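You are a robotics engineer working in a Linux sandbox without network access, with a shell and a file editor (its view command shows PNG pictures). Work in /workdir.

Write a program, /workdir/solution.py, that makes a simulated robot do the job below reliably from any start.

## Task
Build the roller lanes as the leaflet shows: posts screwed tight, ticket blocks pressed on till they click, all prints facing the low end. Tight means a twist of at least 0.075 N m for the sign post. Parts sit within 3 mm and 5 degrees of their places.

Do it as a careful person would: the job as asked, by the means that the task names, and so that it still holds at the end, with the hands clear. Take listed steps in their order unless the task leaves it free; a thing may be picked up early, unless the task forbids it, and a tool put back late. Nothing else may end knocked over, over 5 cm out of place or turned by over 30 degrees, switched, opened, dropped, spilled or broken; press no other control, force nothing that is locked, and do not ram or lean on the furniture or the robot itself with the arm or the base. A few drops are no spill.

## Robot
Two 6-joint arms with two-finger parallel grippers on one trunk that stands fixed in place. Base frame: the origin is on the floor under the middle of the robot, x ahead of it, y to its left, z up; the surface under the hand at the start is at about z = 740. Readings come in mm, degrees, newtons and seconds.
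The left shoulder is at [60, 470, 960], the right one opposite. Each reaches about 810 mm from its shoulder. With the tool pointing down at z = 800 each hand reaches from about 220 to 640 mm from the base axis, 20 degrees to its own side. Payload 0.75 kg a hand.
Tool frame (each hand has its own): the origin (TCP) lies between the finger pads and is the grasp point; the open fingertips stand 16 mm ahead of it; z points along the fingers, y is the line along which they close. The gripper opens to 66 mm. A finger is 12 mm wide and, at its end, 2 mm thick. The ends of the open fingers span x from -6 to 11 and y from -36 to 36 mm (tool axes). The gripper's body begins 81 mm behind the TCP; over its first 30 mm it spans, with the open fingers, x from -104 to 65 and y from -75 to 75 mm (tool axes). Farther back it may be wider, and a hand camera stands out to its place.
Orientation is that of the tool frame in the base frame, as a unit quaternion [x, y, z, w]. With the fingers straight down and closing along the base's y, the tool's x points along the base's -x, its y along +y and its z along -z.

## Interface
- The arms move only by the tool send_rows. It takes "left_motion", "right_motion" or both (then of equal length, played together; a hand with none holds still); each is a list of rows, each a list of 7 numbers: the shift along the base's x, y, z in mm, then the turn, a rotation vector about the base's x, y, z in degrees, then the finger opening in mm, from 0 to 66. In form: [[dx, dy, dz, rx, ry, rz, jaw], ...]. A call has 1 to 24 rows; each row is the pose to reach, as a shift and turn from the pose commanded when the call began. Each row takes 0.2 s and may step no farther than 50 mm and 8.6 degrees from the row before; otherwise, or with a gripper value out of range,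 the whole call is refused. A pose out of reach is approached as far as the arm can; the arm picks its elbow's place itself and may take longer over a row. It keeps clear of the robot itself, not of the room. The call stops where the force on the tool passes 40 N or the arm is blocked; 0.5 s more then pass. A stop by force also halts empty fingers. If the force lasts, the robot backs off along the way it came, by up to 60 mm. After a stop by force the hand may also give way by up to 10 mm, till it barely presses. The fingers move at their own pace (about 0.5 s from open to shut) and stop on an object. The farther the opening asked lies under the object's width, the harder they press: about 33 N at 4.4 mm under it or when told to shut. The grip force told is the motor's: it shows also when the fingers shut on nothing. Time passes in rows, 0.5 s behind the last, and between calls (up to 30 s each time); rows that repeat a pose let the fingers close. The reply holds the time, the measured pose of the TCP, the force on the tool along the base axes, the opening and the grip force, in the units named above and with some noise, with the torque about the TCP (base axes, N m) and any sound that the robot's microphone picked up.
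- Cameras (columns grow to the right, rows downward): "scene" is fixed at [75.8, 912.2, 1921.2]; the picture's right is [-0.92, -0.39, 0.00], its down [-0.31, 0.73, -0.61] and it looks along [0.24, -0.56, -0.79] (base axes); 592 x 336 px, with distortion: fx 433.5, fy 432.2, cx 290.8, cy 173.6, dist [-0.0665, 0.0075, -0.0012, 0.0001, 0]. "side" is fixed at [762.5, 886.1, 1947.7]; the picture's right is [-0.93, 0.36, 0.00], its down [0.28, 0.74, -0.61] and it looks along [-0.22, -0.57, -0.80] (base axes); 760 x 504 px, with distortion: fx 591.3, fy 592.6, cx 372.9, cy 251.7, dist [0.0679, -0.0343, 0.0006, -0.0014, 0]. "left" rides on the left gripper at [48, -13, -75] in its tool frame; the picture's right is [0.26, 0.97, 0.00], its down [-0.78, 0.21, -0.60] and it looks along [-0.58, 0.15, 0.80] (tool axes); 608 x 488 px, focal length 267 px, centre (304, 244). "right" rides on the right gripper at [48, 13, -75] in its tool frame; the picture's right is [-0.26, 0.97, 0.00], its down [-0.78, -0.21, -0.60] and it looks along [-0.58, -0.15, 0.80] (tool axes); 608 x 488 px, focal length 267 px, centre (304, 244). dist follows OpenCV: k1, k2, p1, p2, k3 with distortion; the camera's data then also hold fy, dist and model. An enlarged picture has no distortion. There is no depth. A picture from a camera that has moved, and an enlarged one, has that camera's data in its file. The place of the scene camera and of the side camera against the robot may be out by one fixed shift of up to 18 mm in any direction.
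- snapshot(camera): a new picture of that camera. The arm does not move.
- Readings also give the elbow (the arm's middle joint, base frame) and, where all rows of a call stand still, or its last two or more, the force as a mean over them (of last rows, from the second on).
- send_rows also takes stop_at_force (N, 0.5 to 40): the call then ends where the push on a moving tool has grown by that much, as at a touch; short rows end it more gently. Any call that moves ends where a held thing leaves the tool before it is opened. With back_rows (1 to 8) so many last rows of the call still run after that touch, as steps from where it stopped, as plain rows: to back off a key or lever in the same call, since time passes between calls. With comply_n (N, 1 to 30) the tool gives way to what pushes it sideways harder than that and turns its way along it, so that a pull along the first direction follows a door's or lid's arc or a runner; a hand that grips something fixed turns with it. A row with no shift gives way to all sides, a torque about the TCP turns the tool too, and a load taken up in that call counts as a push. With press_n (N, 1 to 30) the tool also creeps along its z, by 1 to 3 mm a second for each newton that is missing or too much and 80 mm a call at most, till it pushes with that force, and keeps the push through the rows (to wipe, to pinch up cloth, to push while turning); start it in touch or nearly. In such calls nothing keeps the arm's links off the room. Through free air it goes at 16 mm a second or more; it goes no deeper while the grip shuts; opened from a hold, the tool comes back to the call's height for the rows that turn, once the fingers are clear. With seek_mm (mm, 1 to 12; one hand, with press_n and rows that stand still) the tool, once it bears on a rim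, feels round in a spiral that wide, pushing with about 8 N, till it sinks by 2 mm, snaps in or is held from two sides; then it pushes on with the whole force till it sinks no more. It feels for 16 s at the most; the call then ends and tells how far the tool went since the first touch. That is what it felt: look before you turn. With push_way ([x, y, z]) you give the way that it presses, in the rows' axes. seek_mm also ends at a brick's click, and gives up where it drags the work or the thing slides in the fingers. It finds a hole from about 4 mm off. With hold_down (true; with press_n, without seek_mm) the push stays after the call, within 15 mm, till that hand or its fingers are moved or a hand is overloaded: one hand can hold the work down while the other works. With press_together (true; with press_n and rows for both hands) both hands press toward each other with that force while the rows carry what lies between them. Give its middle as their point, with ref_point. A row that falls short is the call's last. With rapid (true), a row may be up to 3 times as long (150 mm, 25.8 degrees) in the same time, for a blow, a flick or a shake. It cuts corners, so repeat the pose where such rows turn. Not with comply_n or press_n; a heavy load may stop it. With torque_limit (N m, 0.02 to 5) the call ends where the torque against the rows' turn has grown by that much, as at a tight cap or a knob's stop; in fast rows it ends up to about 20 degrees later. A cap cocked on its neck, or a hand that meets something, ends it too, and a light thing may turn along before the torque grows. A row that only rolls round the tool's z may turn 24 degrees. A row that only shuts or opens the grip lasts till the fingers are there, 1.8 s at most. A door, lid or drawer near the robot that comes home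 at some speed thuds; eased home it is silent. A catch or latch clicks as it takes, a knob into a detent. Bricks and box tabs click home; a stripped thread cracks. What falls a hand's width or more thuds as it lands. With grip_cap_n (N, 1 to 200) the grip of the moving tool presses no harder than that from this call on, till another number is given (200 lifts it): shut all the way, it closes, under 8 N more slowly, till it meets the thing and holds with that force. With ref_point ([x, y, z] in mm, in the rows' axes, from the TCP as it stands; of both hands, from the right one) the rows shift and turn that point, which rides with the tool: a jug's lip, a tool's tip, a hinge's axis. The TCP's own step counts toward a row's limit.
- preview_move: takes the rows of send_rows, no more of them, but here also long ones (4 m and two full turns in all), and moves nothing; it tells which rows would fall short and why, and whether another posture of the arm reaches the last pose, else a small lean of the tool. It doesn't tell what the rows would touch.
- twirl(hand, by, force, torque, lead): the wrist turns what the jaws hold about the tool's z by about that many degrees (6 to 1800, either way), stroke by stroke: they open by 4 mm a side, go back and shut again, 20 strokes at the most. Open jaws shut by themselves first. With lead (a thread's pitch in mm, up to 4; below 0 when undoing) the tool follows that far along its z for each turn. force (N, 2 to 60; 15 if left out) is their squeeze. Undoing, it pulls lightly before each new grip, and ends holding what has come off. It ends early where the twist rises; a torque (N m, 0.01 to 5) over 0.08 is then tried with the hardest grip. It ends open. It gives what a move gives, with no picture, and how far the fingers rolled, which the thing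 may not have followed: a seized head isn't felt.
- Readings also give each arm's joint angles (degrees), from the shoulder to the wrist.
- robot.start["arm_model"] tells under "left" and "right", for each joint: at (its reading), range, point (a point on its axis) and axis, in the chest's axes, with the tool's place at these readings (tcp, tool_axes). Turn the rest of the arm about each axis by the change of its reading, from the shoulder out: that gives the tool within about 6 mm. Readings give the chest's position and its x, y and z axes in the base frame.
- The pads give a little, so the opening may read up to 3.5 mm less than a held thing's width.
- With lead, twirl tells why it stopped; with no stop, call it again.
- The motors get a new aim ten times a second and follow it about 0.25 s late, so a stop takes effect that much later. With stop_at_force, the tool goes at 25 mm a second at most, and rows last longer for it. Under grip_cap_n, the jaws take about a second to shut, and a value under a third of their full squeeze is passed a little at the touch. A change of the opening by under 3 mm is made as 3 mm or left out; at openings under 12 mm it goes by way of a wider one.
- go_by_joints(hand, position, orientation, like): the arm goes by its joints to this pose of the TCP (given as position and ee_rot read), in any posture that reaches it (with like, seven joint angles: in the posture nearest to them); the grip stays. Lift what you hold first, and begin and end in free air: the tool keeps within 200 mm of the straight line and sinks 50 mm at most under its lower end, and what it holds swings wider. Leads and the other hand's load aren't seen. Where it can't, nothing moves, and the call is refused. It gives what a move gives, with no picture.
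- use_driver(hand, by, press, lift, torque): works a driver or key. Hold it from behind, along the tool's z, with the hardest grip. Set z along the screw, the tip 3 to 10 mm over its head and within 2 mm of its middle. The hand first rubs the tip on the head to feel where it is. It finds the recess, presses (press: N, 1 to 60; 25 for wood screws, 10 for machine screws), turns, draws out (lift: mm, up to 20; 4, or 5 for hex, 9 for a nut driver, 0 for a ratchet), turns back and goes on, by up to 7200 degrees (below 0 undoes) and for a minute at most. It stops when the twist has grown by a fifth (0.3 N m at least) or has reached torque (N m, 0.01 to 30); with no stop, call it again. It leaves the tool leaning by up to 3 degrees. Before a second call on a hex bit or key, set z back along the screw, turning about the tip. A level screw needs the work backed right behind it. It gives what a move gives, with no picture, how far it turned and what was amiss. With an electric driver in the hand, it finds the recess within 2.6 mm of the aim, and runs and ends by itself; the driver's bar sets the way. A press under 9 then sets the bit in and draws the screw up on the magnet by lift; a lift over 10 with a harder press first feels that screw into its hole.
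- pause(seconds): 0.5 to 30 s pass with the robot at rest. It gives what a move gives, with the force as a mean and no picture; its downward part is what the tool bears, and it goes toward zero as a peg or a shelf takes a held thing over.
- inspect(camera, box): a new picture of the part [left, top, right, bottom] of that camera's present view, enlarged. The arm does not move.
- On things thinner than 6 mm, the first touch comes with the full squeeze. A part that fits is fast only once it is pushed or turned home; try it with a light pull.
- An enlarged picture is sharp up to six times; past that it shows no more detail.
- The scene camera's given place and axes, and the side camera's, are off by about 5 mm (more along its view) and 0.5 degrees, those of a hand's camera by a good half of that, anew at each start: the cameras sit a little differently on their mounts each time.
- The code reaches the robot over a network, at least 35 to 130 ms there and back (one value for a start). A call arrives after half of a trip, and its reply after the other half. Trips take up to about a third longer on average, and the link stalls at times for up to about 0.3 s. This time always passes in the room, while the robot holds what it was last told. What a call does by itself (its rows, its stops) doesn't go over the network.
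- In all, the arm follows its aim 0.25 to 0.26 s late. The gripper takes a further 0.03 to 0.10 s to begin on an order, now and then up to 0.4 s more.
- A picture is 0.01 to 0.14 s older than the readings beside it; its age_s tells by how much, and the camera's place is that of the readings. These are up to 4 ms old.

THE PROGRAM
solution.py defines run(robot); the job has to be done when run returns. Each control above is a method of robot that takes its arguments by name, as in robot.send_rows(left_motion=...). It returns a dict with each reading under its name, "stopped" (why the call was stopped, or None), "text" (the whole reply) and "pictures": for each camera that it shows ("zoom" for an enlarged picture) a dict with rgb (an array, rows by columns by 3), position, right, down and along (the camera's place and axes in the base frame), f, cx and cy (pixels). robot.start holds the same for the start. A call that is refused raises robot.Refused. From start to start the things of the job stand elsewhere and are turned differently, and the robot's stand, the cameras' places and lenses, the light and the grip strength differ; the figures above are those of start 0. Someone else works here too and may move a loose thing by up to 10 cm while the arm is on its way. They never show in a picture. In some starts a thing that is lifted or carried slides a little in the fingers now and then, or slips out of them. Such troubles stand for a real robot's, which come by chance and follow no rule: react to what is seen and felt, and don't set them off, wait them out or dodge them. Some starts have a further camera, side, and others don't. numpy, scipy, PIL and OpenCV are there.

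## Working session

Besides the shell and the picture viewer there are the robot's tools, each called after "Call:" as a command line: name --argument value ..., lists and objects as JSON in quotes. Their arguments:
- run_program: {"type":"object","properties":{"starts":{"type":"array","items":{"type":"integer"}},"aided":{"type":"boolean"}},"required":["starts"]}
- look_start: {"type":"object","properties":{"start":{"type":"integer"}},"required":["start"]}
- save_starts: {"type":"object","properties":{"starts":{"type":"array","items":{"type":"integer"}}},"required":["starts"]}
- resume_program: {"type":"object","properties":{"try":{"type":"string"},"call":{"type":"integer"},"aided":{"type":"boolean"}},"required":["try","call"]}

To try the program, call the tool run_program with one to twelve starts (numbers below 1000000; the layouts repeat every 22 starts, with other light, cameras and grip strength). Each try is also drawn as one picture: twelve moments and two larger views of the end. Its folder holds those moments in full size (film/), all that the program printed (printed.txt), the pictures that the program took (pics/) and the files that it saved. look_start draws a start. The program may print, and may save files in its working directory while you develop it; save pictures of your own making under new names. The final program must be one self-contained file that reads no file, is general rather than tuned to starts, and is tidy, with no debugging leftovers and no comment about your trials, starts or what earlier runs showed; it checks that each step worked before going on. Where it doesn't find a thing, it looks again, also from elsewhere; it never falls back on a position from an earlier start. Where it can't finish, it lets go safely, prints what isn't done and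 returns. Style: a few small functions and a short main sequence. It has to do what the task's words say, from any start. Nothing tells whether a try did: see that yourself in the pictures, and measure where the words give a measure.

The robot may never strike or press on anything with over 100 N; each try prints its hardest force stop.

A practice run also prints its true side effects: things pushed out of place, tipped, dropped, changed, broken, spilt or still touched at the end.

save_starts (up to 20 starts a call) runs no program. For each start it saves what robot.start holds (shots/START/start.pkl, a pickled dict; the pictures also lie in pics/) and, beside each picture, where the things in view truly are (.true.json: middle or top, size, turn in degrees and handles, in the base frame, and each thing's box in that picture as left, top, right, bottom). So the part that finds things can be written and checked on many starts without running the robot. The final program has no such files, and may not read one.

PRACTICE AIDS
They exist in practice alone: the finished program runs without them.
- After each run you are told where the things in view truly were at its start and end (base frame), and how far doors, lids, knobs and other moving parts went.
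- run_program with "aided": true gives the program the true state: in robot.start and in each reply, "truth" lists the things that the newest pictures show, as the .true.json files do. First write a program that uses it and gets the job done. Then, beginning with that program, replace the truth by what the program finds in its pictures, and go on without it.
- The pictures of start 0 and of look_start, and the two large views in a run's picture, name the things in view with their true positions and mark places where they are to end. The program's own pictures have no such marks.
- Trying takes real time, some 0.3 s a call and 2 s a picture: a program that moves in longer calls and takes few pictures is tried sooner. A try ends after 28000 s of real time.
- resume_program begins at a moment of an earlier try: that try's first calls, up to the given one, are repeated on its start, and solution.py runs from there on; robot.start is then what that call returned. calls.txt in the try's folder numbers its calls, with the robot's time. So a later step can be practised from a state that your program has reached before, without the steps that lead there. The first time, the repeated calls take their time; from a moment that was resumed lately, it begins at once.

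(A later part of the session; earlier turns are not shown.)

```bash
cd /workdir; wc -l src/*.py; cat src/m_main.py src/l_fasten.py
```

```text
   102 src/a_geom.py
    97 src/b_shapes.py
    45 src/c_parts.py
   212 src/d_arm.py
   200 src/e_sight.py
    30 src/f_calib.py
   188 src/g_world.py
   210 src/h_find.py
   213 src/i_plan.py
   383 src/j_bench.py
   324 src/k_skills.py
   224 src/l_fasten.py
   109 src/m_main.py
  2337 total


# ---------------------------------------------------------------- the job

ATTEMPTS = 16


def stand_back(bench):
    """Frees both hands from whatever they were doing; only a part from the holder that is needed next stays held."""
    for arm in sorted(bench.arms, key=lambda arm: bool(bench.held(arm))):
        with suppress(Trouble):
            arm.mishaps.append(arm.tool)
            arm.relax()
            if bench.held(arm) and arm.width < 1.2:
                bench.forget(bench.held(arm))
            if bench.held(arm):
                arm.line(raised(arm, arm.tool, 40), pace=6)
            elif length(arm.miss(arm.home)) > 30:
                arm.grip(min(arm.width + 12, 66) if arm.jaw == 0 else arm.jaw)
                withdraw(arm)
    for arm in bench.arms:
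        thing = bench.held(arm)
        needed = thing and thing.kind.name in SEATS["holder"] and thing.kind is undone(bench)[0][0]
        if thing and not (needed and bench.troubles < 2):
            get_rid_of(bench, thing)
        bench.park(arm)
        arm.grip(0 if bench.held(arm) else 66)


def look_over(bench):
    """Finds out anew where everything is; the first time the arms are calibrated as well."""
    if bench.things:
        stand_back(bench)
    else:
        for arm in bench.arms:
            snap(arm)
            arm.swing(arm.home)
    views = overview(bench)
    for arm in bench.arms:
        balance(arm, views)
    if not bench.things:
        learn_arms(bench, views)
    find_missing(bench, views, take_stock(bench, views))
    checkpoint(bench, "stock")


def undone(bench):
    """The steps of the leaflet that are still open: the kind of part, its seat and the part if it is in there."""
    return [(kind, seat, part) for kind, seat, part in bench.seats(bench.one("deck"))
            if not part or (kind.name in FASTENINGS and not part.fast)]


def check_unit(bench):
    """Looks at the unit from all sides; a loose part that isn't true in its seat counts as lost."""
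    deck = bench.one("deck")
    views = aligned(bench, look_round(bench, deck.middle))
    parts = [part for _, _, part in bench.seats(deck) if part and not part.fast]
    for part in parts:
        hiders = [(bench.whole(deck, part), deck.place)]
        fit = Fit(views, part.shape, part.place, (3, 3, 3, 4, 4, 4), (8, 5, 3, 2, 2), hiders)
        say("  check", part.kind.name, "%.2f" % fit.share, fit.count, step_of(inverse(part.place) @ fit.place))
        if fit.share < 0.55 or not part.kind.sits(fit.place, part.place):
            bench.forget(part)
    show(views[::4], [(bench.whole(deck), deck.place)])
    if names := [part.kind.name for part in parts if part not in bench.things]:
        raise Trouble("the %s doesn't sit well" % names[0])


def build(bench):
    if undone(bench) and not any(map(bench.held, bench.arms)):
        make_room(bench, undone(bench)[0][0])
        checkpoint(bench, "deck")
    while steps := undone(bench):
        kind, seat, part = steps[0]
        if part:
            FASTENINGS[kind.name](bench, part)
        else:
            install(bench, kind, seat)
        if part and not part.fast:
            raise Trouble("the %s isn't fast" % kind.name)
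        if kind.shape in (STOP, HEADER):
            check_unit(bench)
        bench.troubles = 0
        checkpoint(bench, kind.name)
    for arm in bench.arms:
        bench.park(arm)


def give_up(bench):
    """Lays down what is held, takes the hands away and tells what is left to do."""
    with suppress(Exception):
        stand_back(bench)
    steps = undone(bench) if bench.all("deck") else []
    words = [("fasten " if part else "set ") + kind.name for kind, _, part in steps]
    print("Not done:", ", ".join(words) or ("taking the hands away" if bench.all("deck") else "the whole job"))


def run(robot):
    bench = Bench(robot)
    for _ in range(ATTEMPTS):
        try:
            look_over(bench)
            return build(bench)
        except Exception as trouble:
            print("Trouble:", trouble)
            bench.troubles += 1
        if bench.troubles == len(HEADINGS):
            break
    give_up(bench)


# ---------------------------------------------------------------- fastening

def hover(bench, arm, tool, by):
    """Goes over a pose near the deck and gives how the deck is shifted as seen from there."""
    deck = bench.one("deck")
    before = deck.place
    bench.park(bench.other(arm))
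    arm.grip(66)
    bench.go(arm, raised(arm, backed(tool, 15), by))
    return sight_fixture(bench, snap(arm), deck) @ inverse(before)


def press_home(bench, block):
    """Presses a ticket block on with the finger tips."""
    relief = bench.relief()
    for arm, tool, tip in pokes(bench.arms, carry(block.place, 32 * Z)):
        if relief.admits(shifted(tool, 3 * UP), 0):
            break
    else:
        raise Trouble("no hand can press on the %s" % block.kind.name)
    tool, arm.snapped = hover(bench, arm, tool, 40) @ tool, False
    arm.grip(0)
    perched = lower(arm, tool, tip, 7) > 4
    press_till_click(arm, tool, tip, 30)
    arm.relax()
    withdraw(arm)
    block.fast = arm.snapped
    if perched and not block.fast:
        take_off(bench, block, shifted(block.place, 4 * UP))
    if not block.fast:
        bench.forget(block)


def strokes(arm, post, relief):
    """The runs of tool poses in which an arm can turn a post clockwise, with their costs."""
    for tilt in range(-50, 51, 10):
        tools = post.place @ spins(-Z, 8) @ pose((0, 0, 72), (180, 0, 0)) @ pose(by=tilt * Y) @ pose((-2.5, 0, -6))
        rolls, costs = arm.joints(tools)[:, 5], strain(arm, tools)
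        smooth = abs(rolls - np.roll(rolls, 1)) < 30
        good = smooth & [cost < 3 and relief.admits(tool, 30) for cost, tool in zip(costs, tools)]
        for first in range(len(tools)):
            run = (first + np.arange(np.cumprod(np.roll(good, -first))[:22].sum())) % len(tools)
            if len(run) > 4:
                yield costs[run].mean() + 20 / len(run), arm, tools[run]


def screw(bench, post):
    """Turns a post down its stud, stroke by stroke, till the twist says that it is tight."""
    relief = bench.relief(post)
    options = [stroke for arm in bench.arms for stroke in strokes(arm, post, relief)]
    if not options:
        raise Trouble("no hand can turn the post")
    _, arm, stroke = min(options, key=lambda option: option[0])
    say("stroke", arm.side, len(stroke), angle(stroke[0, :3, 2], -UP))
    count, twists, lead = len(stroke), [], np.zeros(6)
    stroke = hover(bench, arm, stroke[count // 2], 55) @ stroke
    path, strokes_per_turn = arm.joints(stroke), 45 / (count - 1)
    arm.grip(34)
    arm.line(stroke[count // 2], pace=10)
    arm.follow(path[count // 2:])
    back, forth = np.reshape(arm.aims([*path[::-1], *path] * 2)[2 * count:], (2, count, 6))
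    push = [arm.effort(q, -2 * UP, (0, 0, 0)) for q in path]
    for _ in range(round(9 * strokes_per_turn)):
        arm.send(back + lead)
        lead += 0.6 * (path[0] - arm.offsets - arm.read)
        start = arm.miss(stroke[0]) #dev
        if length(arm.miss(stroke[0]) * [1, 1, 0.4]) > 2:
            say("  empty", start)
            arm.send(forth + lead)
            continue
        arm.grip(0)
        arm.send(forth + lead + push)
        if not 11 < arm.width < 17 or length(arm.miss(stroke[-1])) > 9:
            raise Trouble("the fingers are not true on the post")
        twists.append(arm.reply[arm.side + "_torque"][2])
        state(arm, "  stroke %d %s %s" % (8 * len(twists) * (count - 1), start, arm.miss(stroke[-1])))
        arm.grip(34)
        turns = len(twists) / strokes_per_turn
        if turns > 7 or turns > 3.6 and np.median(twists[-3:]) > np.median(twists[:round(2 * strokes_per_turn)]) + 0.07:
            post.fast = True
            break
    withdraw(arm)
    check_seat(bench, arm, post)


FASTENINGS = {"post": screw, "yellow block": press_home, "orange block": press_home}


# ---------------------------------------------------------------- moving the deck

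DECK_GYRATION = 110


def working_poses(bench):
    """For each open seat the tool poses, in the deck's frame, that can fill it when its turn comes, and their costs."""
    deck = bench.one("deck")
    built = [deck]
    for kind, seat, there in bench.seats(deck):
        if not there:
            relief = Relief(built, TABLE)
            ks = [k for k, tool in enumerate(deck.place @ seat @ kind.grips)
                  if tool[2, 2] < -0.4 and relief.admits(tool, kind.opening(k, 7)) and kind.fits(k)]
            yield seat @ kind.grips[ks], kind.costs[ks], kind.entry + 15
        built.append(Thing(kind, seat, deck))


def sweep(start, end):
    return filled(cells(np.vstack([carry(where, DECK.solids[0]) for where in (start, end)])))


def best_spot(bench):
    """The pose near its own in which the deck's hardest seat is easiest to fill and far parts have room."""
    deck = bench.one("deck")
    here, poses = deck.place, list(working_poses(bench))
    standing = heights(bench.all("mat") + bench.all("holder"), bench.ground) > TABLE
    blocked = grown(np.uint8(standing | (bench.table == 0)), 5) * (1 - sweep(here, here))
    far = [thing for thing in bench.loose() if length((thing.middle - bench.nearer(thing).shoulder)[:2]) > 660]

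    def hardest(where):
        gaps = [DECK.distance(carry(inverse(where) @ thing.place, thing.shape.cloud)).min() for thing in far]
        seats = [min((strain(arm, shifted(where, 6 * X) @ tools, lift) + costs).min() for arm in bench.arms)
                 for tools, costs, lift in poses]
        return max([*seats, 6 - min(gaps, default=60) / 10])

    best, askance = (hardest(here) - 2, here), (yaw_of(here) + 45) % 90 - 45
    for step in sorted(itertools.product(range(-130, -20, 6), range(-96, 97, 12), (0, -askance)), key=length):
        there, toll = shifted(here @ flat(0, 0, 0, step[2]), (*step[:2], 0)), length(step) / 80
        if toll + 1 < best[0] and not (blocked * sweep(here, there)).any():
            best = min(best, (hardest(there) + toll, there), key=lambda spot: spot[0])
    say("spot", hardest(here), best[0], step_of(here), step_of(best[1]))
    return best[1]


def take_hold(bench, peg, part, by):
    """Pinches a peg of the deck or the part on it, if possible with the jaws closing along the pull; gives the arm."""
    deck = bench.one("deck")
    relief = Relief([thing for thing in bench.lying() if thing is not (part or deck)], bench.ground)
    if part:
        ks = [k for k in np.flatnonzero(part.kind.costs == 0) if part.kind.fits(k)]
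        tools, width = part.place @ part.kind.grips[ks], part.kind.widths[0]
    else:
        foot, width = carry(deck.place, peg), 8
        tools = np.array([tiptoe(foot + turn(toward * UP) @ (-2, 0, 2), toward + flip, lean, toward)[0]
                          for toward in range(0, 360, 15) for flip in (0, 180) for lean in (15, 25, 35, 45)])
    costs = [strain(arm, tools, 40) + strain(arm, pose(by) @ tools) + 2 * abs(tools[:, 1, 1]) for arm in bench.arms]
    for side, n in cheapest(np.array(costs), 2 * DEAR):
        if all(relief.admits(tool, width + 16) for tool in (tools[n], backed(tools[n], 50))):
            arm = bench.arms[side]
            close_on(arm, hover(bench, arm, backed(tools[n], 35), 20) @ tools[n], width + 16, width, "deck")
            return arm
    raise Trouble("no hand can take hold of the deck")


def dragged(deck, peg, by):
    """Where the deck comes to lie when a peg is drawn along the table: it trails like a cart."""
    for _ in range(4):
        lever = deck[:3, :3] @ peg
        swing = np.degrees(np.cross(lever, by / 4) / (DECK_GYRATION ** 2 + lever @ lever))
        deck = shifted(about(carry(deck, peg), swing) @ deck, by / 4)
    return deck


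def astray(deck, goal):
    return length(carry(deck - goal, DECK.solids[0])).mean()


def pull_deck(bench, goal):
    """Draws the deck a hand's width toward a pose, by the near peg that suits this best."""
    deck, pull = bench.one("deck"), np.zeros(3)
    stage = between(deck.place, goal, 1 / np.ceil(astray(deck.place, goal) / 45))
    pegs = [(seat[:3, 3], part) for kind, seat, part in bench.seats(deck)
            if kind.name in FASTENINGS and (not part or part.fast)]
    pegs = sorted(pegs, key=lambda peg: carry(deck.place, peg[0])[0])[:2]
    (peg, part), by = min(itertools.product(pegs, lattice((48, 48, 0), (25, 25, 1))),
                          key=lambda way: astray(dragged(deck.place, way[0][0], way[1]), stage))
    if length(by) < 8:
        return
    arm = take_hold(bench, peg, part, by)
    start = arm.tool
    for share in (0.25, 0.5, 0.75, 1, 1, 1, 1, 1):
        tool = shifted(start, share * by)
        if length(arm.miss(tool)[:2]) > 3:
            arm.line(tool, 5, pull)
            pull += 0.4 * arm.miss(tool) * [1, 1, 0]
            state(arm, "  pull %s %s" % (arm.miss(tool), pull))
    arm.relax()
    deck.local = dragged(deck.place, peg, -arm.miss(start) * [1, 1, 0])
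    arm.grip(arm.width + 17)
    arm.line(backed(arm.tool, 50), pace=10)
    arm.grip(66)
    arm.line(raised(arm, arm.tool, 70))
    sight_fixture(bench, snap(arm), deck)
    say("  pulled", peg, by, step_of(deck.place), astray(deck.place, goal))


def hemmed_in(bench, thing):
    """Whether a loose part would be hard to take once the unit stands."""
    deck = bench.one("deck")
    unit_parts = [Thing(kind, seat, deck) for kind, seat, _ in bench.seats(deck) if kind.name != "header"]
    relief = Relief(unit_parts + [other for other in bench.things if not other.kind.entry], bench.ground)
    takes = [Takes(arm, thing, relief, True) for arm in bench.arms]
    return not any(take.grip(n, k) for take in takes for n, k in cheapest(take.costs, 2.5))


def make_room(bench, needed):
    """Clears away stray parts that aren't needed next, and brings the deck and the loose parts within easy reach."""
    for thing in bench.loose():
        if thing.stray and thing.kind is not needed:
            move_aside(bench, thing)
    if any(thing.stray for thing in bench.things):
        return
    deck, goal = bench.one("deck"), best_spot(bench)
    way = grown(sweep(deck.place, goal) * (1 - grown(sweep(deck.place, deck.place), 4)), 24)
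    for thing in bench.loose():
        if (way * (heights([thing]) > TABLE)).any():
            move_aside(bench, thing, avoid=way)
    for _ in range(5):
        if astray(deck.place, goal) > 14:
            pull_deck(bench, goal)
    for thing in sorted(bench.loose(), key=lambda thing: thing.middle[0]):
        if hemmed_in(bench, thing):
            move_aside(bench, thing)
```

```bash
cd /workdir; cat src/j_bench.py src/k_skills.py
```

```text
# ---------------------------------------------------------------- knowing the table

SEATS = {"holder": {"rail": [flat(x, 0, 0) for x in (0, 50, 100)], "post": [flat(x, 40, 0) for x in (160, 215)],
                    "stop": [flat(185, y, -12) for y in (-35, -85)]},
         "deck": {"post": [flat(x, STUD_LINE, 0) for x in LANES], "rail": [flat(x, 0, 0) for x in RAIL_LINES],
                  "roller": [flat(x, *axle) for axle in AXLES for x in LANES],
                  "yellow block": [flat(LANES[0], PIN_LINE, 0)], "orange block": [flat(LANES[1], PIN_LINE, 0)],
                  "stop": [flat(x, STOP_LINE, 6) for x in LANES], "header": [flat(0, STUD_LINE, 100)]}}
COUNTS = {"yellow block": 1, "orange block": 1, "header": 1, "roller": 8, "rail": 3, "post": 2, "stop": 2}
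SURVEY = [(270, 430, 0), (420, 430, 0), (500, 420, 22), (480, 150, 22), (410, 160, 0), (270, 150, 0)]
HEADINGS = (0, 0, 20, -20, 10)
IN_REACH = length((abs(GRID) - SHOULDER)[..., :2]) < 840


class Bench:
    """The two arms and all that is known of the table."""

    def __init__(self, robot):
        self.robot, self.arms = robot, [Arm(robot, "left"), Arm(robot, "right")]
        self.things, self.traces = [], {name: [] for name in COUNTS}
        self.ground, self.table, self.troubles = TABLE, None, 0

    def other(self, arm):
        return self.arms[arm is self.arms[0]]

    def nearer(self, thing):
        return min(self.arms, key=lambda arm: length(arm.shoulder - thing.middle))

    def all(self, name):
        return [thing for thing in self.things if thing.kind.name == name]

    def one(self, name):
        for thing in self.all(name):
            return thing
        raise Trouble("the %s is not to be seen" % name)

    def seats(self, fixture):
        """A fixture's seats in the leaflet's order, the far ones of a step first: kind, seat and what is in it."""
        for name, seats in SEATS[fixture.kind.name].items():
            parts = [thing for thing in self.all(name) if thing.fixture is fixture]
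            for seat in sorted(seats, key=lambda seat: -(fixture.place @ seat)[0, 3]):
                there = (part for part in parts if abs(part.local - seat)[:3, 3].max() < 1)
                yield KINDS[name], seat, next(there, None)

    def by_deck(self, thing):
        return DECK.distance(carry(inverse(self.one("deck").place), [thing.middle]))[0] < 40

    def forget(self, thing):
        self.things.remove(thing)
        self.traces[thing.kind.name].append(thing.middle)

    def recall(self, thing):
        self.things.append(thing)
        self.traces[thing.kind.name].pop()

    def held(self, arm):
        return next((thing for thing in self.things if thing.fixture is arm), None)

    def lying(self, *without):
        return [thing for thing in self.things if thing not in without and thing.fixture not in (*self.arms, *without)]

    def loose(self):
        return [thing for thing in self.things if thing.kind.entry and not thing.fixture]

    def missing(self):
        return [KINDS[name] for name, count in COUNTS.items() for _ in range(count - len(self.all(name)))]

    def floors(self):
        return heights([thing for thing in self.things if not thing.kind.entry])

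    def open_table(self, edge, berth):
        """The cells in reach that keep so far from the table's edge, and from what is not part of the job."""
        return IN_REACH * (grown(1 - self.table, edge) == 0) * (grown(self.ground, berth) == TABLE)

    def relief(self, *without):
        return Relief(self.lying(*without), self.ground)

    def hiders(self, near, *without):
        return [(thing.shape, thing.place) for thing in self.lying(*without) if length(thing.middle - near) < 200]

    def whole(self, fixture, *without):
        """A fixture's shape with all that sits in it."""
        return sum((thing.shape.at(thing.local) for thing in self.things
                    if thing.fixture is fixture and thing not in without), fixture.shape)

    def bulk(self, arm):
        """Points on a hand and on what it holds, in the tool frame."""
        loads = [carry(thing.local, thing.shape.cloud[::2]) for thing in self.things if thing.fixture is arm]
        return np.vstack([fingers(round(arm.width)).cloud[::3], PALM_POINTS, *loads])

    def go(self, arm, goal):
        other = self.other(arm)
        aloft = [(thing.shape, thing.place) for thing in self.things if thing.fixture is other]
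        aloft.append((hand(round(other.width)), other.tool))
        travel(arm, goal, Relief(self.lying(), self.ground, aloft), self.bulk(arm))

    def park(self, arm):
        if length(arm.miss(arm.home)) > 30:
            self.go(arm, arm.home)


def snap(arm, part=None):
    reply = arm.robot.inspect(camera=arm.side, box=list(part)) if part else arm.robot.snapshot(camera=arm.side)
    return View(arm, reply["pictures"]["zoom" if part else arm.side])


def level(where, z):
    return flat(*where[:2, 3], z, yaw_of(where))


def viewpoint(arm, target, heading, lean, toward, distance):
    """A tool pose whose camera sees a target over the finger tips."""
    tool = pointing((0, 0, 0), heading, lean, toward)
    return shifted(tool, target - tool[:3, :3] @ (arm.lens[:3, 3] + distance * unit([-0.32, 0.08 * arm.sign, 1])))


def tour(bench, poses):
    """Pictures from some poses for each arm, while the other one keeps away."""
    views = []
    for arm in bench.arms:
        bench.park(bench.other(arm))
        for tool in poses(arm):
            bench.go(arm, tool)
            views.append(snap(arm).behind(bench.held(arm)))
    return views


def overview(bench):
    """Pictures of the whole table, from other headings when a trouble persists."""
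    heading = HEADINGS[bench.troubles]
    return tour(bench, lambda arm: [raised(arm, pointing((x, arm.sign * y, 1090), heading, lean), 0)
                                    for x, y, lean in SURVEY])


def table_in(views):
    """The cells that show wood, and those of the whole table top."""
    wood = mosaic(views, ["wood"], TABLE) > 0.5
    return wood, filled(np.argwhere(patches(wood, 14, 16000))[:, ::-1])


def round_about(arm, deck):
    """Ten unlike poses from which an arm's camera sees the deck."""
    draws = np.random.default_rng(2).uniform((-50, -50, -200, 0, -110, 230), (50, 50, 70, 35, 20, 400), (1500, 6))
    tools = (viewpoint(arm, deck[:3, 3] + (x, y, 0), arm.sign * heading, lean, arm.sign * toward, distance)
             for x, y, heading, lean, toward, distance in draws)
    tools = (tool for tool in tools if tool[2, 3] > 930 and tool[0, 3] < 600 and arm.spare(tool) > 8)
    return sorted(itertools.islice(tools, 10), key=lambda tool: arm.joints(tool)[5])


def look_round(bench, point):
    spot = flat(*point[:2], DECK_TOP)
    return tour(bench, lambda arm: [raised(arm, tool, 70) for tool in round_about(arm, spot)[::2]])


def aligned(bench, views):
    """The same views without the arm's error, which the deck tells where enough of it shows."""
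    shape, place = bench.whole(bench.one("deck")), bench.one("deck").place
    for view in (view for view in views if len(view.samples(shape, place)[0]) > 150):
        fit = best_fit([view], shape, place, [flat_lattice(9, 9, 2, 3)], (2, 2, 2, 0.6, 0.6, 0.8))
        say("    align", "%.2f" % fit.share, fit.count, step_of(inverse(place) @ fit.place))
        if fit.share > 0.5:
            view.read = view.arm.joints(place @ inverse(fit.place) @ view.tool) - view.arm.offsets
    return views


def learn_arms(bench, views):
    """Calibrates both arms on the deck, which some first views show."""
    outline = carry(KINDS["deck"].rests[0], DECK.cloud)
    deck = level(best_cover(mosaic(views, KINDS["deck"].colours, DECK_TOP) * table_in(views)[1], outline)[1], DECK_TOP)
    views, free = tour(bench, lambda arm: round_about(arm, deck)), (20, 20, 20, 5, 5, 5)
    for steps in (flat_lattice(48, 29, 8, 5), flat_lattice(12, 9, 2, 3)):
        fits = [best_fit([view], DECK, deck, [steps], free, reaches=(16, 10, 6, 4, 3, 2, 2)) for view in views]
        turned = [Fit([view], DECK, fit.place @ flat(0, 0, 0, 180), free, (4, 3, 2)) for view, fit in zip(views, fits)]
        say("  flip", sum(fit.count for fit in fits), sum(fit.count for fit in turned), np.array([fit.share for fit in fits]))
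        if sum(fit.count for fit in turned) > sum(fit.count for fit in fits):
            fits, deck = turned, deck @ flat(0, 0, 0, 180)
        sights = [sight_of(view, fit) for view, fit in zip(views, fits) if fit.share > 0.6]
        if min(sum(view.arm is arm for view, _, _ in sights) for arm in bench.arms) < 3:
            raise Trouble("the deck is not to be seen")
        deck = calibrate(bench.arms, sights, deck)


def find_furniture(bench, views):
    """Finds the table top, the fixtures, the mat and, as rising ground, whatever else stands there."""
    wood, bench.table = table_in(views)
    find_fixture(bench, views, KINDS["deck"], bench.table)
    hiders, mat = [(thing.shape, thing.place) for thing in bench.lying()], KINDS["mat"]
    free = bench.table * (heights(bench.lying()) == TABLE)
    bench.things += [Thing(mat, place) for _, place in locate(views, mat, TRAY, 1, free, heights([]), hiders)[:1]]
    free = bench.table * (heights(bench.all("deck") + bench.all("mat")) == TABLE)
    find_fixture(bench, views, KINDS["holder"], free)
    strange = patches(bench.table * ~wood * (grown(bench.floors(), 10) == TABLE), 60, 20000)
    bench.ground = TABLE + 2 * CELL * cv2.distanceTransform(strange, cv2.DIST_L2, 3)


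def take_stock(bench, views):
    """Finds all that lies in plain view, and gives the finds and the earlier places that are in doubt."""
    earlier, doubtful = bench.loose(), []
    bench.things = [thing for thing in bench.things if thing.fixture or thing.kind.name in SEATS]
    find_furniture(bench, views)
    for kind in dict.fromkeys(bench.missing()):
        taken = heights([thing for thing in bench.lying() if thing.kind.name != "mat"]) > TABLE
        grey = "grey" in kind.colours
        free = ~taken * (bench.open_table(16, 70) if grey else bench.open_table(0, 6))
        hiders, count = [(thing.shape, thing.place) for thing in bench.lying()], bench.missing().count(kind)
        for score, place in locate(views, kind, kind.from_afar, count, free, bench.floors(), hiders):
            thing = Thing(kind, place)
            unsure = grey or score < SURE or (bench.traces[kind.name] and bench.by_deck(thing))
            (doubtful if unsure else bench.things).append(thing)
    return doubtful + [old for old in earlier
                       if all(length(old.middle - new.middle) > 25 for new in bench.all(old.kind.name))]


def find_fixture(bench, views, kind, free):
    if not bench.all(kind.name):
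        bench.things.append(Thing(kind, np.eye(4)))
        if kind.name == "holder":
            bench.things += [Thing(part, seat, bench.things[-1]) for part, seat, _ in bench.seats(bench.things[-1])]
    fixture = bench.one(kind.name)
    places = locate(views, kind, bench.whole(fixture), 1, free, heights([]), ())
    if not places:
        raise Trouble("the %s is not to be seen" % kind.name)
    fixture.local = level(places[0][1], DECK_TOP if kind.name == "deck" else HOLDER_TOP)


def find_stray(bench, views, kind, doubtful, spot, radius):
    """Looks round a spot for a missing part: among doubtful finds, in the empty seats and on top of things."""
    views = views + aligned(bench, look_round(bench, spot))
    things, free = bench.lying(), bench.open_table(0, 30) * (length((GRID - spot)[..., :2]) < radius)
    hiders = [(thing.shape, thing.place) for thing in things]
    homes = [Thing(kind, seat, fixture) for fixture in map(bench.one, SEATS)
             for part, seat, there in bench.seats(fixture) if part is kind and not there]
    homes += [thing for thing in doubtful if thing.kind is kind and thing not in things]
    found = [make_out(views, kind, [thing.place], hiders) for thing in homes]
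    for _ in range(2 * free.any()):
        if guesses := hunt(views, kind, things, free):
            found.append(make_out(views, kind, guesses, hiders))
            things.append(Thing(kind, found[-1][1]))
    score, place = max(found, key=lambda find: find[0], default=(0, np.eye(4)))
    say("  stray", kind.name, "%.2f" % score, carry(place, kind.middle), np.array([score for score, _ in found]))
    show(sorted(views, key=lambda view: len(view.samples(kind.shape, place, hiders)[0]))[-2:], [(kind.shape, place)], hiders)
    if score > LIKELY - 0.04 * max(bench.troubles - 1, 0):
        seated = (home for home in homes if kind.sits(place, home.place) and not home.stray)
        return next(seated, Thing(kind, place, stray=True))


def find_missing(bench, views, doubtful):
    """Looks for missing parts where such were last seen, later everywhere, and once more where they seem to be."""
    for kind in bench.missing():
        areas = [(spot, 220) for spot in bench.traces[kind.name][:-3:-1]]
        for spot, radius in areas + [(bench.one("deck").middle, np.inf)] * (bench.troubles > 1 or not areas):
            thing = find_stray(bench, aligned(bench, views), kind, doubtful, spot, radius)
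            if thing and thing.stray and length((thing.middle - spot)[:2]) > 70:
                thing = find_stray(bench, views, kind, doubtful + [thing], thing.middle, 130)
            if thing:
                bench.things.append(thing)
                break


def wider_view(bench, view, shape, place):
    """A picture from a pose near by that shows more of a shape; the hand comes back after it."""
    arm, here, trial = view.arm, view.tool, copy(view)

    def worth(tool):
        trial.read = arm.joints(tool) - arm.offsets
        shown = min(len(trial.samples(shape, place)[0]), 450)
        return shown - length((tool - here)[:3, 3]) / 2 - 4 * length(turn_of(tool @ inverse(here)))

    tools = [shifted(here, step[:3] + 80 * UP) @ pose(by=step[3] * Y)
             for step in lattice((80, 80, 25, 20), (3, 3, 2, 3))]
    relief, bulk = bench.relief(), bench.bulk(arm)
    tools = [tool for tool in tools if arm.spare(tool) > 3 and relief.room(carry(tool, bulk)) > 25]
    bench.go(arm, max(tools, key=worth, default=here))
    view = snap(arm).behind(bench.held(arm))
    bench.go(arm, here)
    return view


def sight_fixture(bench, view, fixture):
    """A fixture's pose as a hand's camera shows it, which cancels the arm's own error there."""
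    shape, views = bench.whole(fixture), [view.behind(bench.held(view.arm))]
    if len(views[0].samples(shape, fixture.place)[0]) < 220:
        views.insert(0, wider_view(bench, views[0], shape, fixture.place))
    lattices = flat_lattice(9, 9, 2, 3), flat_lattice(21, 17, 7, 9)
    fit = best_fit(views, shape, fixture.place, lattices, (2, 2, 2, 0.6, 0.6, 0.8))
    say("  fixture", fixture.kind.name, len(views), "%.2f" % fit.share, fit.count, step_of(inverse(fixture.place) @ fit.place))
    show(views, [(shape, fit.place)])
    if fit.share < 0.4:
        raise Trouble("the %s is not where it was" % fixture.kind.name)
< truncated lines 292-417 >
...p):
    """Looks at a part, takes it and lifts it. A grip from aslant goes down till a finger touches the table."""
    arm, kind, relief, holder = grip.arm, thing.kind, bench.relief(), thing.fixture
    over = backed(askew(kind, thing.place, grip.k, grip.nudge), 55)
    up = next(up for up in range(0, 200, 15) if relief.admits(raised(arm, over, up), 66, 8))
    bench.park(bench.other(arm))
    arm.grip(66)
    bench.go(arm, raised(arm, over, up))
    if holder:
        place = sight_fixture(bench, snap(arm), holder) @ thing.local
    else:
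        place = thing.local = sight_part([snap(arm)], thing, bench.hiders(thing.middle, thing))
    tool = askew(kind, place, grip.k, grip.nudge)
    if up and not holder:
        arm.grip(grip.opening)
        arm.line(raised(arm, backed(tool, 16), up + 25))
    room = bench.relief(thing).room(carry(tool, fingers(grip.opening).cloud), 0)
    low, rolls = grip.nudge[1] != 0 and room < 6, kind.shape in (ROLLER, POST)
    bench.forget(thing)
    close_on(arm, shifted(tool, -np.clip(room + 1, 0, 3) * low * UP), grip.opening, kind.widths[grip.k], kind.name,
             length(grip.nudge) * (not rolls), low and rolls and abs(tool[2, 1]) > 0.3)
    bench.recall(thing)
    thing.fixture, thing.grip, thing.stray = arm, kind.grips[grip.k], False
    thing.local = inverse(thing.grip) if grip.nudge.any() else inverse(arm.tool) @ place
    arm.line(raised(arm, arm.tool, 24), pace=4)
    state(arm, "  lifted")
    arm.line(raised(arm, arm.tool, 40))
    if grip.nudge.any():
        sight_held(bench, [snap(arm)], thing)


def hand_over(bench, thing, offer, k, taker):
    giver, kind = thing.fixture, thing.kind
    bench.park(taker)
    bench.go(giver, offer)
    sight_held(bench, [snap(giver)], thing)
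    taker.grip(66)
    bench.go(taker, backed(thing.place @ kind.grips[k], 55))
    place = sight_part([snap(taker)], thing, [(hand(round(giver.width)), giver.tool)], (4, 4, 4, 1.5, 1.5, 1.5))
    close_on(taker, place @ kind.grips[k], kind.opening(k), kind.widths[k], kind.name)
    thing.local, thing.fixture, thing.grip = inverse(taker.tool) @ place, taker, kind.grips[k]
    giver.grip(min(giver.width + 16, 66))
    giver.line(backed(giver.tool, 60), pace=10)
    state(taker, "  has it")
    bench.park(giver)


def best_place(arm, thing, places, relief):
    """Of some places for a held part, the one that suits the hand best, and its cost."""
    tools = places @ inverse(thing.local)
    costs, opening = strain(arm, tools, thing.kind.entry + 15), min(round(arm.width) + 6, 66)
    for margin, least, toll in ((2, 0.5, 0), (0, -1.5, 2)):
        for n, in cheapest(costs, DEAR + 2):
            if relief.admits(tools[n], opening, least, margin):
                return places[n], costs[n] + toll
    return None, np.inf


def lower(arm, tool, point, height, push=0, play=np.inf):
    """Comes in line over a pose and goes down in stages till the hand is held up; gives the height that is left."""
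    arm.line(shifted(tool, (height + 9) * UP))
    arm.approach(shifted(tool, height * UP), point)
    say("  over", arm.miss(shifted(tool, height * UP), point), turn_of(tool @ inverse(arm.tool)))
    if length(arm.miss(tool, point)[:2]) > play:
        return height
    stages = np.linspace(height, -3, int(height / 7) + 2)
    for above, below in zip(stages, stages[1:]):
        arm.advance(shifted(tool, above * UP), shifted(tool, below * UP), 3)
        say("    stage %.1f" % below, arm.miss(shifted(tool, below * UP), point), arm.force)
        if -arm.miss(tool, point)[2] > below + (4 if arm.force[2] > 5 else 9):
            break
    if push:
        arm.press(-push * UP, point)
    state(arm, "  lowered %s" % arm.miss(tool, point))
    return -arm.miss(tool, point)[2]


def press_till_click(arm, tool, point, most):
    """Presses down harder and harder till there is a click, as long as the hand keeps near its pose."""
    with suppress(Trouble):
        for force in range(9, most + 1, 3):
            if not arm.snapped and length(arm.miss(tool, point)) < 4.5:
                arm.press(-force * UP, point)
                state(arm, "  press %d %s" % (force, arm.miss(tool, point)))


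def stands_beside(arm, post, place):
    """Whether a held post has come down beside its stud."""
    fit = fit_held([snap(arm, BETWEEN), snap(arm)], post.shape.at(post.local), arm.tool)
    say("  foot %.2f" % fit.share, (fit.place @ post.local - place)[:3, 3])
    return fit.share > DOUBTFUL and length((fit.place @ post.local - place)[:2, 3]) > 7.5


def insert(bench, thing, seat, aside):
    """Carries a held part over its seat on the deck, lowers it and lets go; gives whether it went in."""
    arm, kind, deck, relief = thing.fixture, thing.kind, bench.one("deck"), bench.relief()
    bench.go(arm, raised(arm, deck.place @ seat @ inverse(thing.local), kind.entry + 25))
    views = [snap(arm, BETWEEN), snap(arm)]
    sight_held(bench, views, thing)
    place = sight_fixture(bench, views[1], deck) @ pose((*aside, 0)) @ seat
    if best_place(arm, thing, place[None], relief)[0] is None:
        return False
    tool, arm.snapped = place @ inverse(thing.local), False
    left = lower(arm, tool, thing.local[:3, 3], kind.entry + 6, kind.push, 3.3)
    if not (-7 < left < kind.home or arm.snapped) or kind.shape is POST and stands_beside(arm, thing, place):
        show([snap(arm)], [])
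        arm.relax()
        arm.line(shifted(tool, (kind.entry + 12) * UP), pace=5)
        return False
    if kind.shape is BLOCK:
        press_till_click(arm, tool, thing.local[:3, 3], 18)
    thing.local, thing.fixture = seat, deck
    let_go(arm, relief)
    thing.fast = arm.snapped
    check_seat(bench, arm, thing)
    return True


def check_seat(bench, arm, thing):
    view = snap(arm)
    seat = sight_fixture(bench, view, thing.fixture) @ thing.local
    hiders = [(bench.whole(thing.fixture, thing), seat @ inverse(thing.local))]
    fit = Fit([view], thing.shape, seat, (1, 1, 4, 2, 2, 2), (8, 5, 3, 2, 2), hiders)
    say("  seat", thing.kind.name, "%.2f" % fit.share, fit.count, step_of(inverse(seat) @ fit.place))
    show([view], [(thing.shape, fit.place)], hiders)
    off = abs(step_of(inverse(seat) @ fit.place))
    if fit.share > 0.7 and off[5] > 4 and not thing.fast:
        take_off(bench, thing, fit.place)
    if (fit.share < 0.45 or (off > (2.5, 2.5, 8.5, 4.5, 4.5, 4.5)).any()) and not thing.fast:
        bench.forget(thing)
        raise Trouble("the %s doesn't sit well" % thing.kind.name)


def take_off(bench, thing, place):
    """Takes a part off the deck that has gone on badly, for a fresh start."""
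    thing.local, thing.fixture, thing.stray = place, None, True
    move_aside(bench, thing)
    raise Trouble("the %s went on badly" % thing.kind.name)


def let_go(arm, relief):
    openings = [min(round(arm.width) + play, 66) for play in (14, 11, 8)]
    arm.relax()
    arm.grip(next((opening for opening in openings if relief.admits(arm.tool, opening, -1)), openings[-1]))
    withdraw(arm)


def free_spots(bench, thing, arm, avoid=0):
    """Flat poses on the table, near an arm, that leave a part well away from all else."""
    near_deck = grown(heights(bench.all("deck")), 50) > TABLE
    taken = (heights(bench.lying(thing), bench.ground) > TABLE) | (bench.table == 0) | (avoid > 0) | near_deck
    room = CELL * cv2.distanceTransform(np.uint8(~taken), cv2.DIST_L2, 5)
    spots = GRID[::10, ::10][room[::10, ::10] > length(thing.shape.cloud - thing.kind.middle).max() + 20]
    costs = abs(length((spots - arm.shoulder)[:, :2]) - 400) + length((spots - thing.middle)[:, :2]) / 4
    places = [flat(*spot[:2], TABLE, yaw) for spot in spots[np.argsort(costs)[:12]] for yaw in range(0, 360, 45)]
    return np.reshape(places, (-1, 4, 4))


def lay_down(bench, thing, place):
    arm, relief = thing.fixture, bench.relief()
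    bench.go(arm, raised(arm, place @ inverse(thing.local), 35))
    with suppress(Trouble):
        sight_held(bench, [snap(arm)], thing)
    lower(arm, place @ inverse(thing.local), thing.local[:3, 3], 8)
    thing.local, thing.fixture = shifted(place, (thing.place - place)[:3, 3] * [1, 1, 0]), None
    bench.traces[thing.kind.name].append(thing.middle)
    let_go(arm, relief)


def get_rid_of(bench, thing):
    """Lays a held part on the table in any way that the grip allows, or lets go of it as low as the hand gets."""
    spots = free_spots(bench, thing, thing.fixture)[:, None, None]
    for rests, height in itertools.product((thing.kind.rests, [np.eye(4)]), (0, 3, 6, 12, 24, 36, 48)):
        places = (spots @ np.array(rests)[:, None] @ thing.kind.same).reshape(-1, 4, 4)
        place, _ = best_place(thing.fixture, thing, pose(height * UP) @ places, bench.relief())
        if place is not None:
            return lay_down(bench, thing, place)
    raise Trouble("no room to lay the %s down" % thing.kind.name)


def shove(bench, thing):
    """Pushes a part that can't be taken toward the open, with the shut finger tips; gives whether there was a way."""
    relief, around = bench.relief(), bench.relief(thing)
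    bounds, traces = np.where(bench.open_table(25, 0), around.tops[0], TABLE + 99), bench.traces[thing.kind.name][-1:]
    ways = ((arm, tool, tip, push) for start, push in shoves(thing, bounds, traces)
            for arm, tool, tip in pokes(bench.arms, start, push))
    for arm, tool, tip, push in ways:
        if relief.admits(tool, 0) and all(around.admits(shifted(tool, share * push), 0) for share in (0.3, 0.6, 1)):
            say("shove", arm.side, carry(tool, tip), push)
            bench.park(bench.other(arm))
            arm.grip(0)
            bench.go(arm, raised(arm, tool, 45))
            bench.forget(thing)
            if lower(arm, shifted(tool, 3 * UP), tip, 18) < 3:
                arm.advance(tool, shifted(tool, push), 4)
                bench.troubles = min(bench.troubles, 1)
                state(arm, "  shoved %s" % arm.miss(shifted(tool, push)))
            arm.relax()
            withdraw(arm)
            return True
    return False


def in_the_way(bench, thing):
    """The loose part that lies most in the way of the nearer hand."""
    front = thing.middle + 60 * unit((bench.nearer(thing).shoulder - thing.middle) * [1, 1, 0])
    gaps = {other: length(carry(other.place, other.shape.cloud) - front).min() for other in bench.loose()}
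    return min((other for other in gaps if other is not thing and gaps[other] < 150), key=gaps.get, default=None)


def move_aside(bench, thing, ways=None, avoid=0, others=2):
    """Takes a part and lays it down elsewhere, if need be after some others; gives whether that could be done.

    It comes to lie in one of some ways, or else as it lies now.
    """
    rest = inverse(flat(*thing.middle[:2], carry(thing.place, thing.shape.cloud)[:, 2].min())) @ thing.place
    spots = np.vstack([free_spots(bench, thing, arm, avoid) for arm in bench.arms])
    places = np.vstack([spots @ way for way in ways or (thing.kind.rests if thing.stray else [rest])])
    sets = [Sets(arm, thing.kind, places, bench.relief(thing)) for arm in bench.arms]
    _, grip = choose(bench, [thing], sets)
    if not grip and others and (other := in_the_way(bench, thing)) and move_aside(bench, other, None, avoid, 0):
        return move_aside(bench, thing, ways, avoid, others - 1)
    for gap in (3.5, 1) if ways or thing.stray else ():
        grip = grip or choose(bench, [thing], sets, gap)[1]
    if grip:
        pick(bench, thing, grip)
        lay_down(bench, thing, ready(bench, thing, sets))
    return bool(grip)


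def choose(bench, things, sets, gap=None):
    """The part that is easiest to bring to a place and its first grip, if there is one with ample room or this gap."""
    ways, best = [sets], (2 * DEAR, things[0], None)
    reliefs = {thing: Nook(bench.lying(thing), bench.ground, thing, gap) if gap else bench.relief(thing)
               for thing in things}
    for _ in range(2):
        ways.append([Relay(arm, onward) for arm, onward in zip(bench.arms, ways[-1][::-1])])
    for nudged, hops, enough in ((0, 0, 1.2), (0, 1, 3.5), (1, 0, 4), (1, 1, 6), (0, 2, 9), (1, 2, 12)):
        for thing, onward in itertools.product(things, ways[hops]):
            if best[0] > enough:
                cost, grip = plan(Takes(onward.arm, thing, reliefs[thing], nudged), onward, best[0])
                best = (cost, thing, grip) if grip else best
    if best[2]: say("plan", best[1].kind.name, best[1].middle, "%.1f" % best[0], best[2].arm.side, best[2].nudge, step_of(best[1].kind.grips[best[2].k]))
    return best[1:]


def ready(bench, thing, sets):
    """Passes a held part between the hands till one can set it down well; gives the place for that."""
    for passes in range(4):
        arm = thing.fixture
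        place, cost = best_place(arm, thing, sets[0].places, sets[0].relief)
        own, other = sets[::arm.sign]
        ways = (meeting(arm, thing.local, arm.width, onward) for onward in (other, Relay(other.arm, own)))
        way = next((way for way in ways if way[0] + 2 < cost), None) if cost > 3.5 and passes < 3 else None
        if not way:
            break
        say("hand over", cost, way[0], step_of(way[1]), step_of(thing.kind.grips[way[2]]))
        hand_over(bench, thing, *way[1:], other.arm)
    if place is None:
        get_rid_of(bench, thing)
        raise Trouble("the %s can't be set down in this grip" % thing.kind.name)
    say("insert", arm.side, "%.1f" % cost)
    return place


def install(bench, kind, seat):
    """Brings a part of a kind into a seat on the deck, by way of the other hand if need be."""
    deck = bench.one("deck")
    base = inverse(deck.place)
    things = [thing for thing in bench.all(kind.name) if thing.fixture is not deck]
    if not things:
        raise Trouble("no %s is to be found" % kind.name)
    strays = [thing for thing in things if thing.stray]
    strays = sorted(strays, key=lambda stray: length(carry(base, stray.middle) - seat[:3, 3]))[:1]
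    sets = [Sets(arm, kind, deck.place @ seat @ kind.same, bench.relief(*strays)) for arm in bench.arms]
    thing = next((thing for thing in things if thing.fixture in bench.arms), None)
    if not thing:
        for unread in (thing for thing in things if not thing.examined):
            examine(bench, unread)
        thing, grip = choose(bench, strays or things, sets)
        if not grip and strays and len(things) > 1 and not bench.by_deck(thing):
            bench.forget(thing)
            return install(bench, kind, seat)
        if not grip:
            moved = move_aside(bench, thing, kind.rests[:1]) or shove(bench, thing)
            raise Trouble("the %s lay badly" % kind.name if moved else "the %s is out of reach" % kind.name)
        pick(bench, thing, grip)
    for aside in ASIDES:
        if insert(bench, thing, base @ ready(bench, thing, sets), aside):
            return
    raise Trouble("the %s doesn't go in" % kind.name)
```

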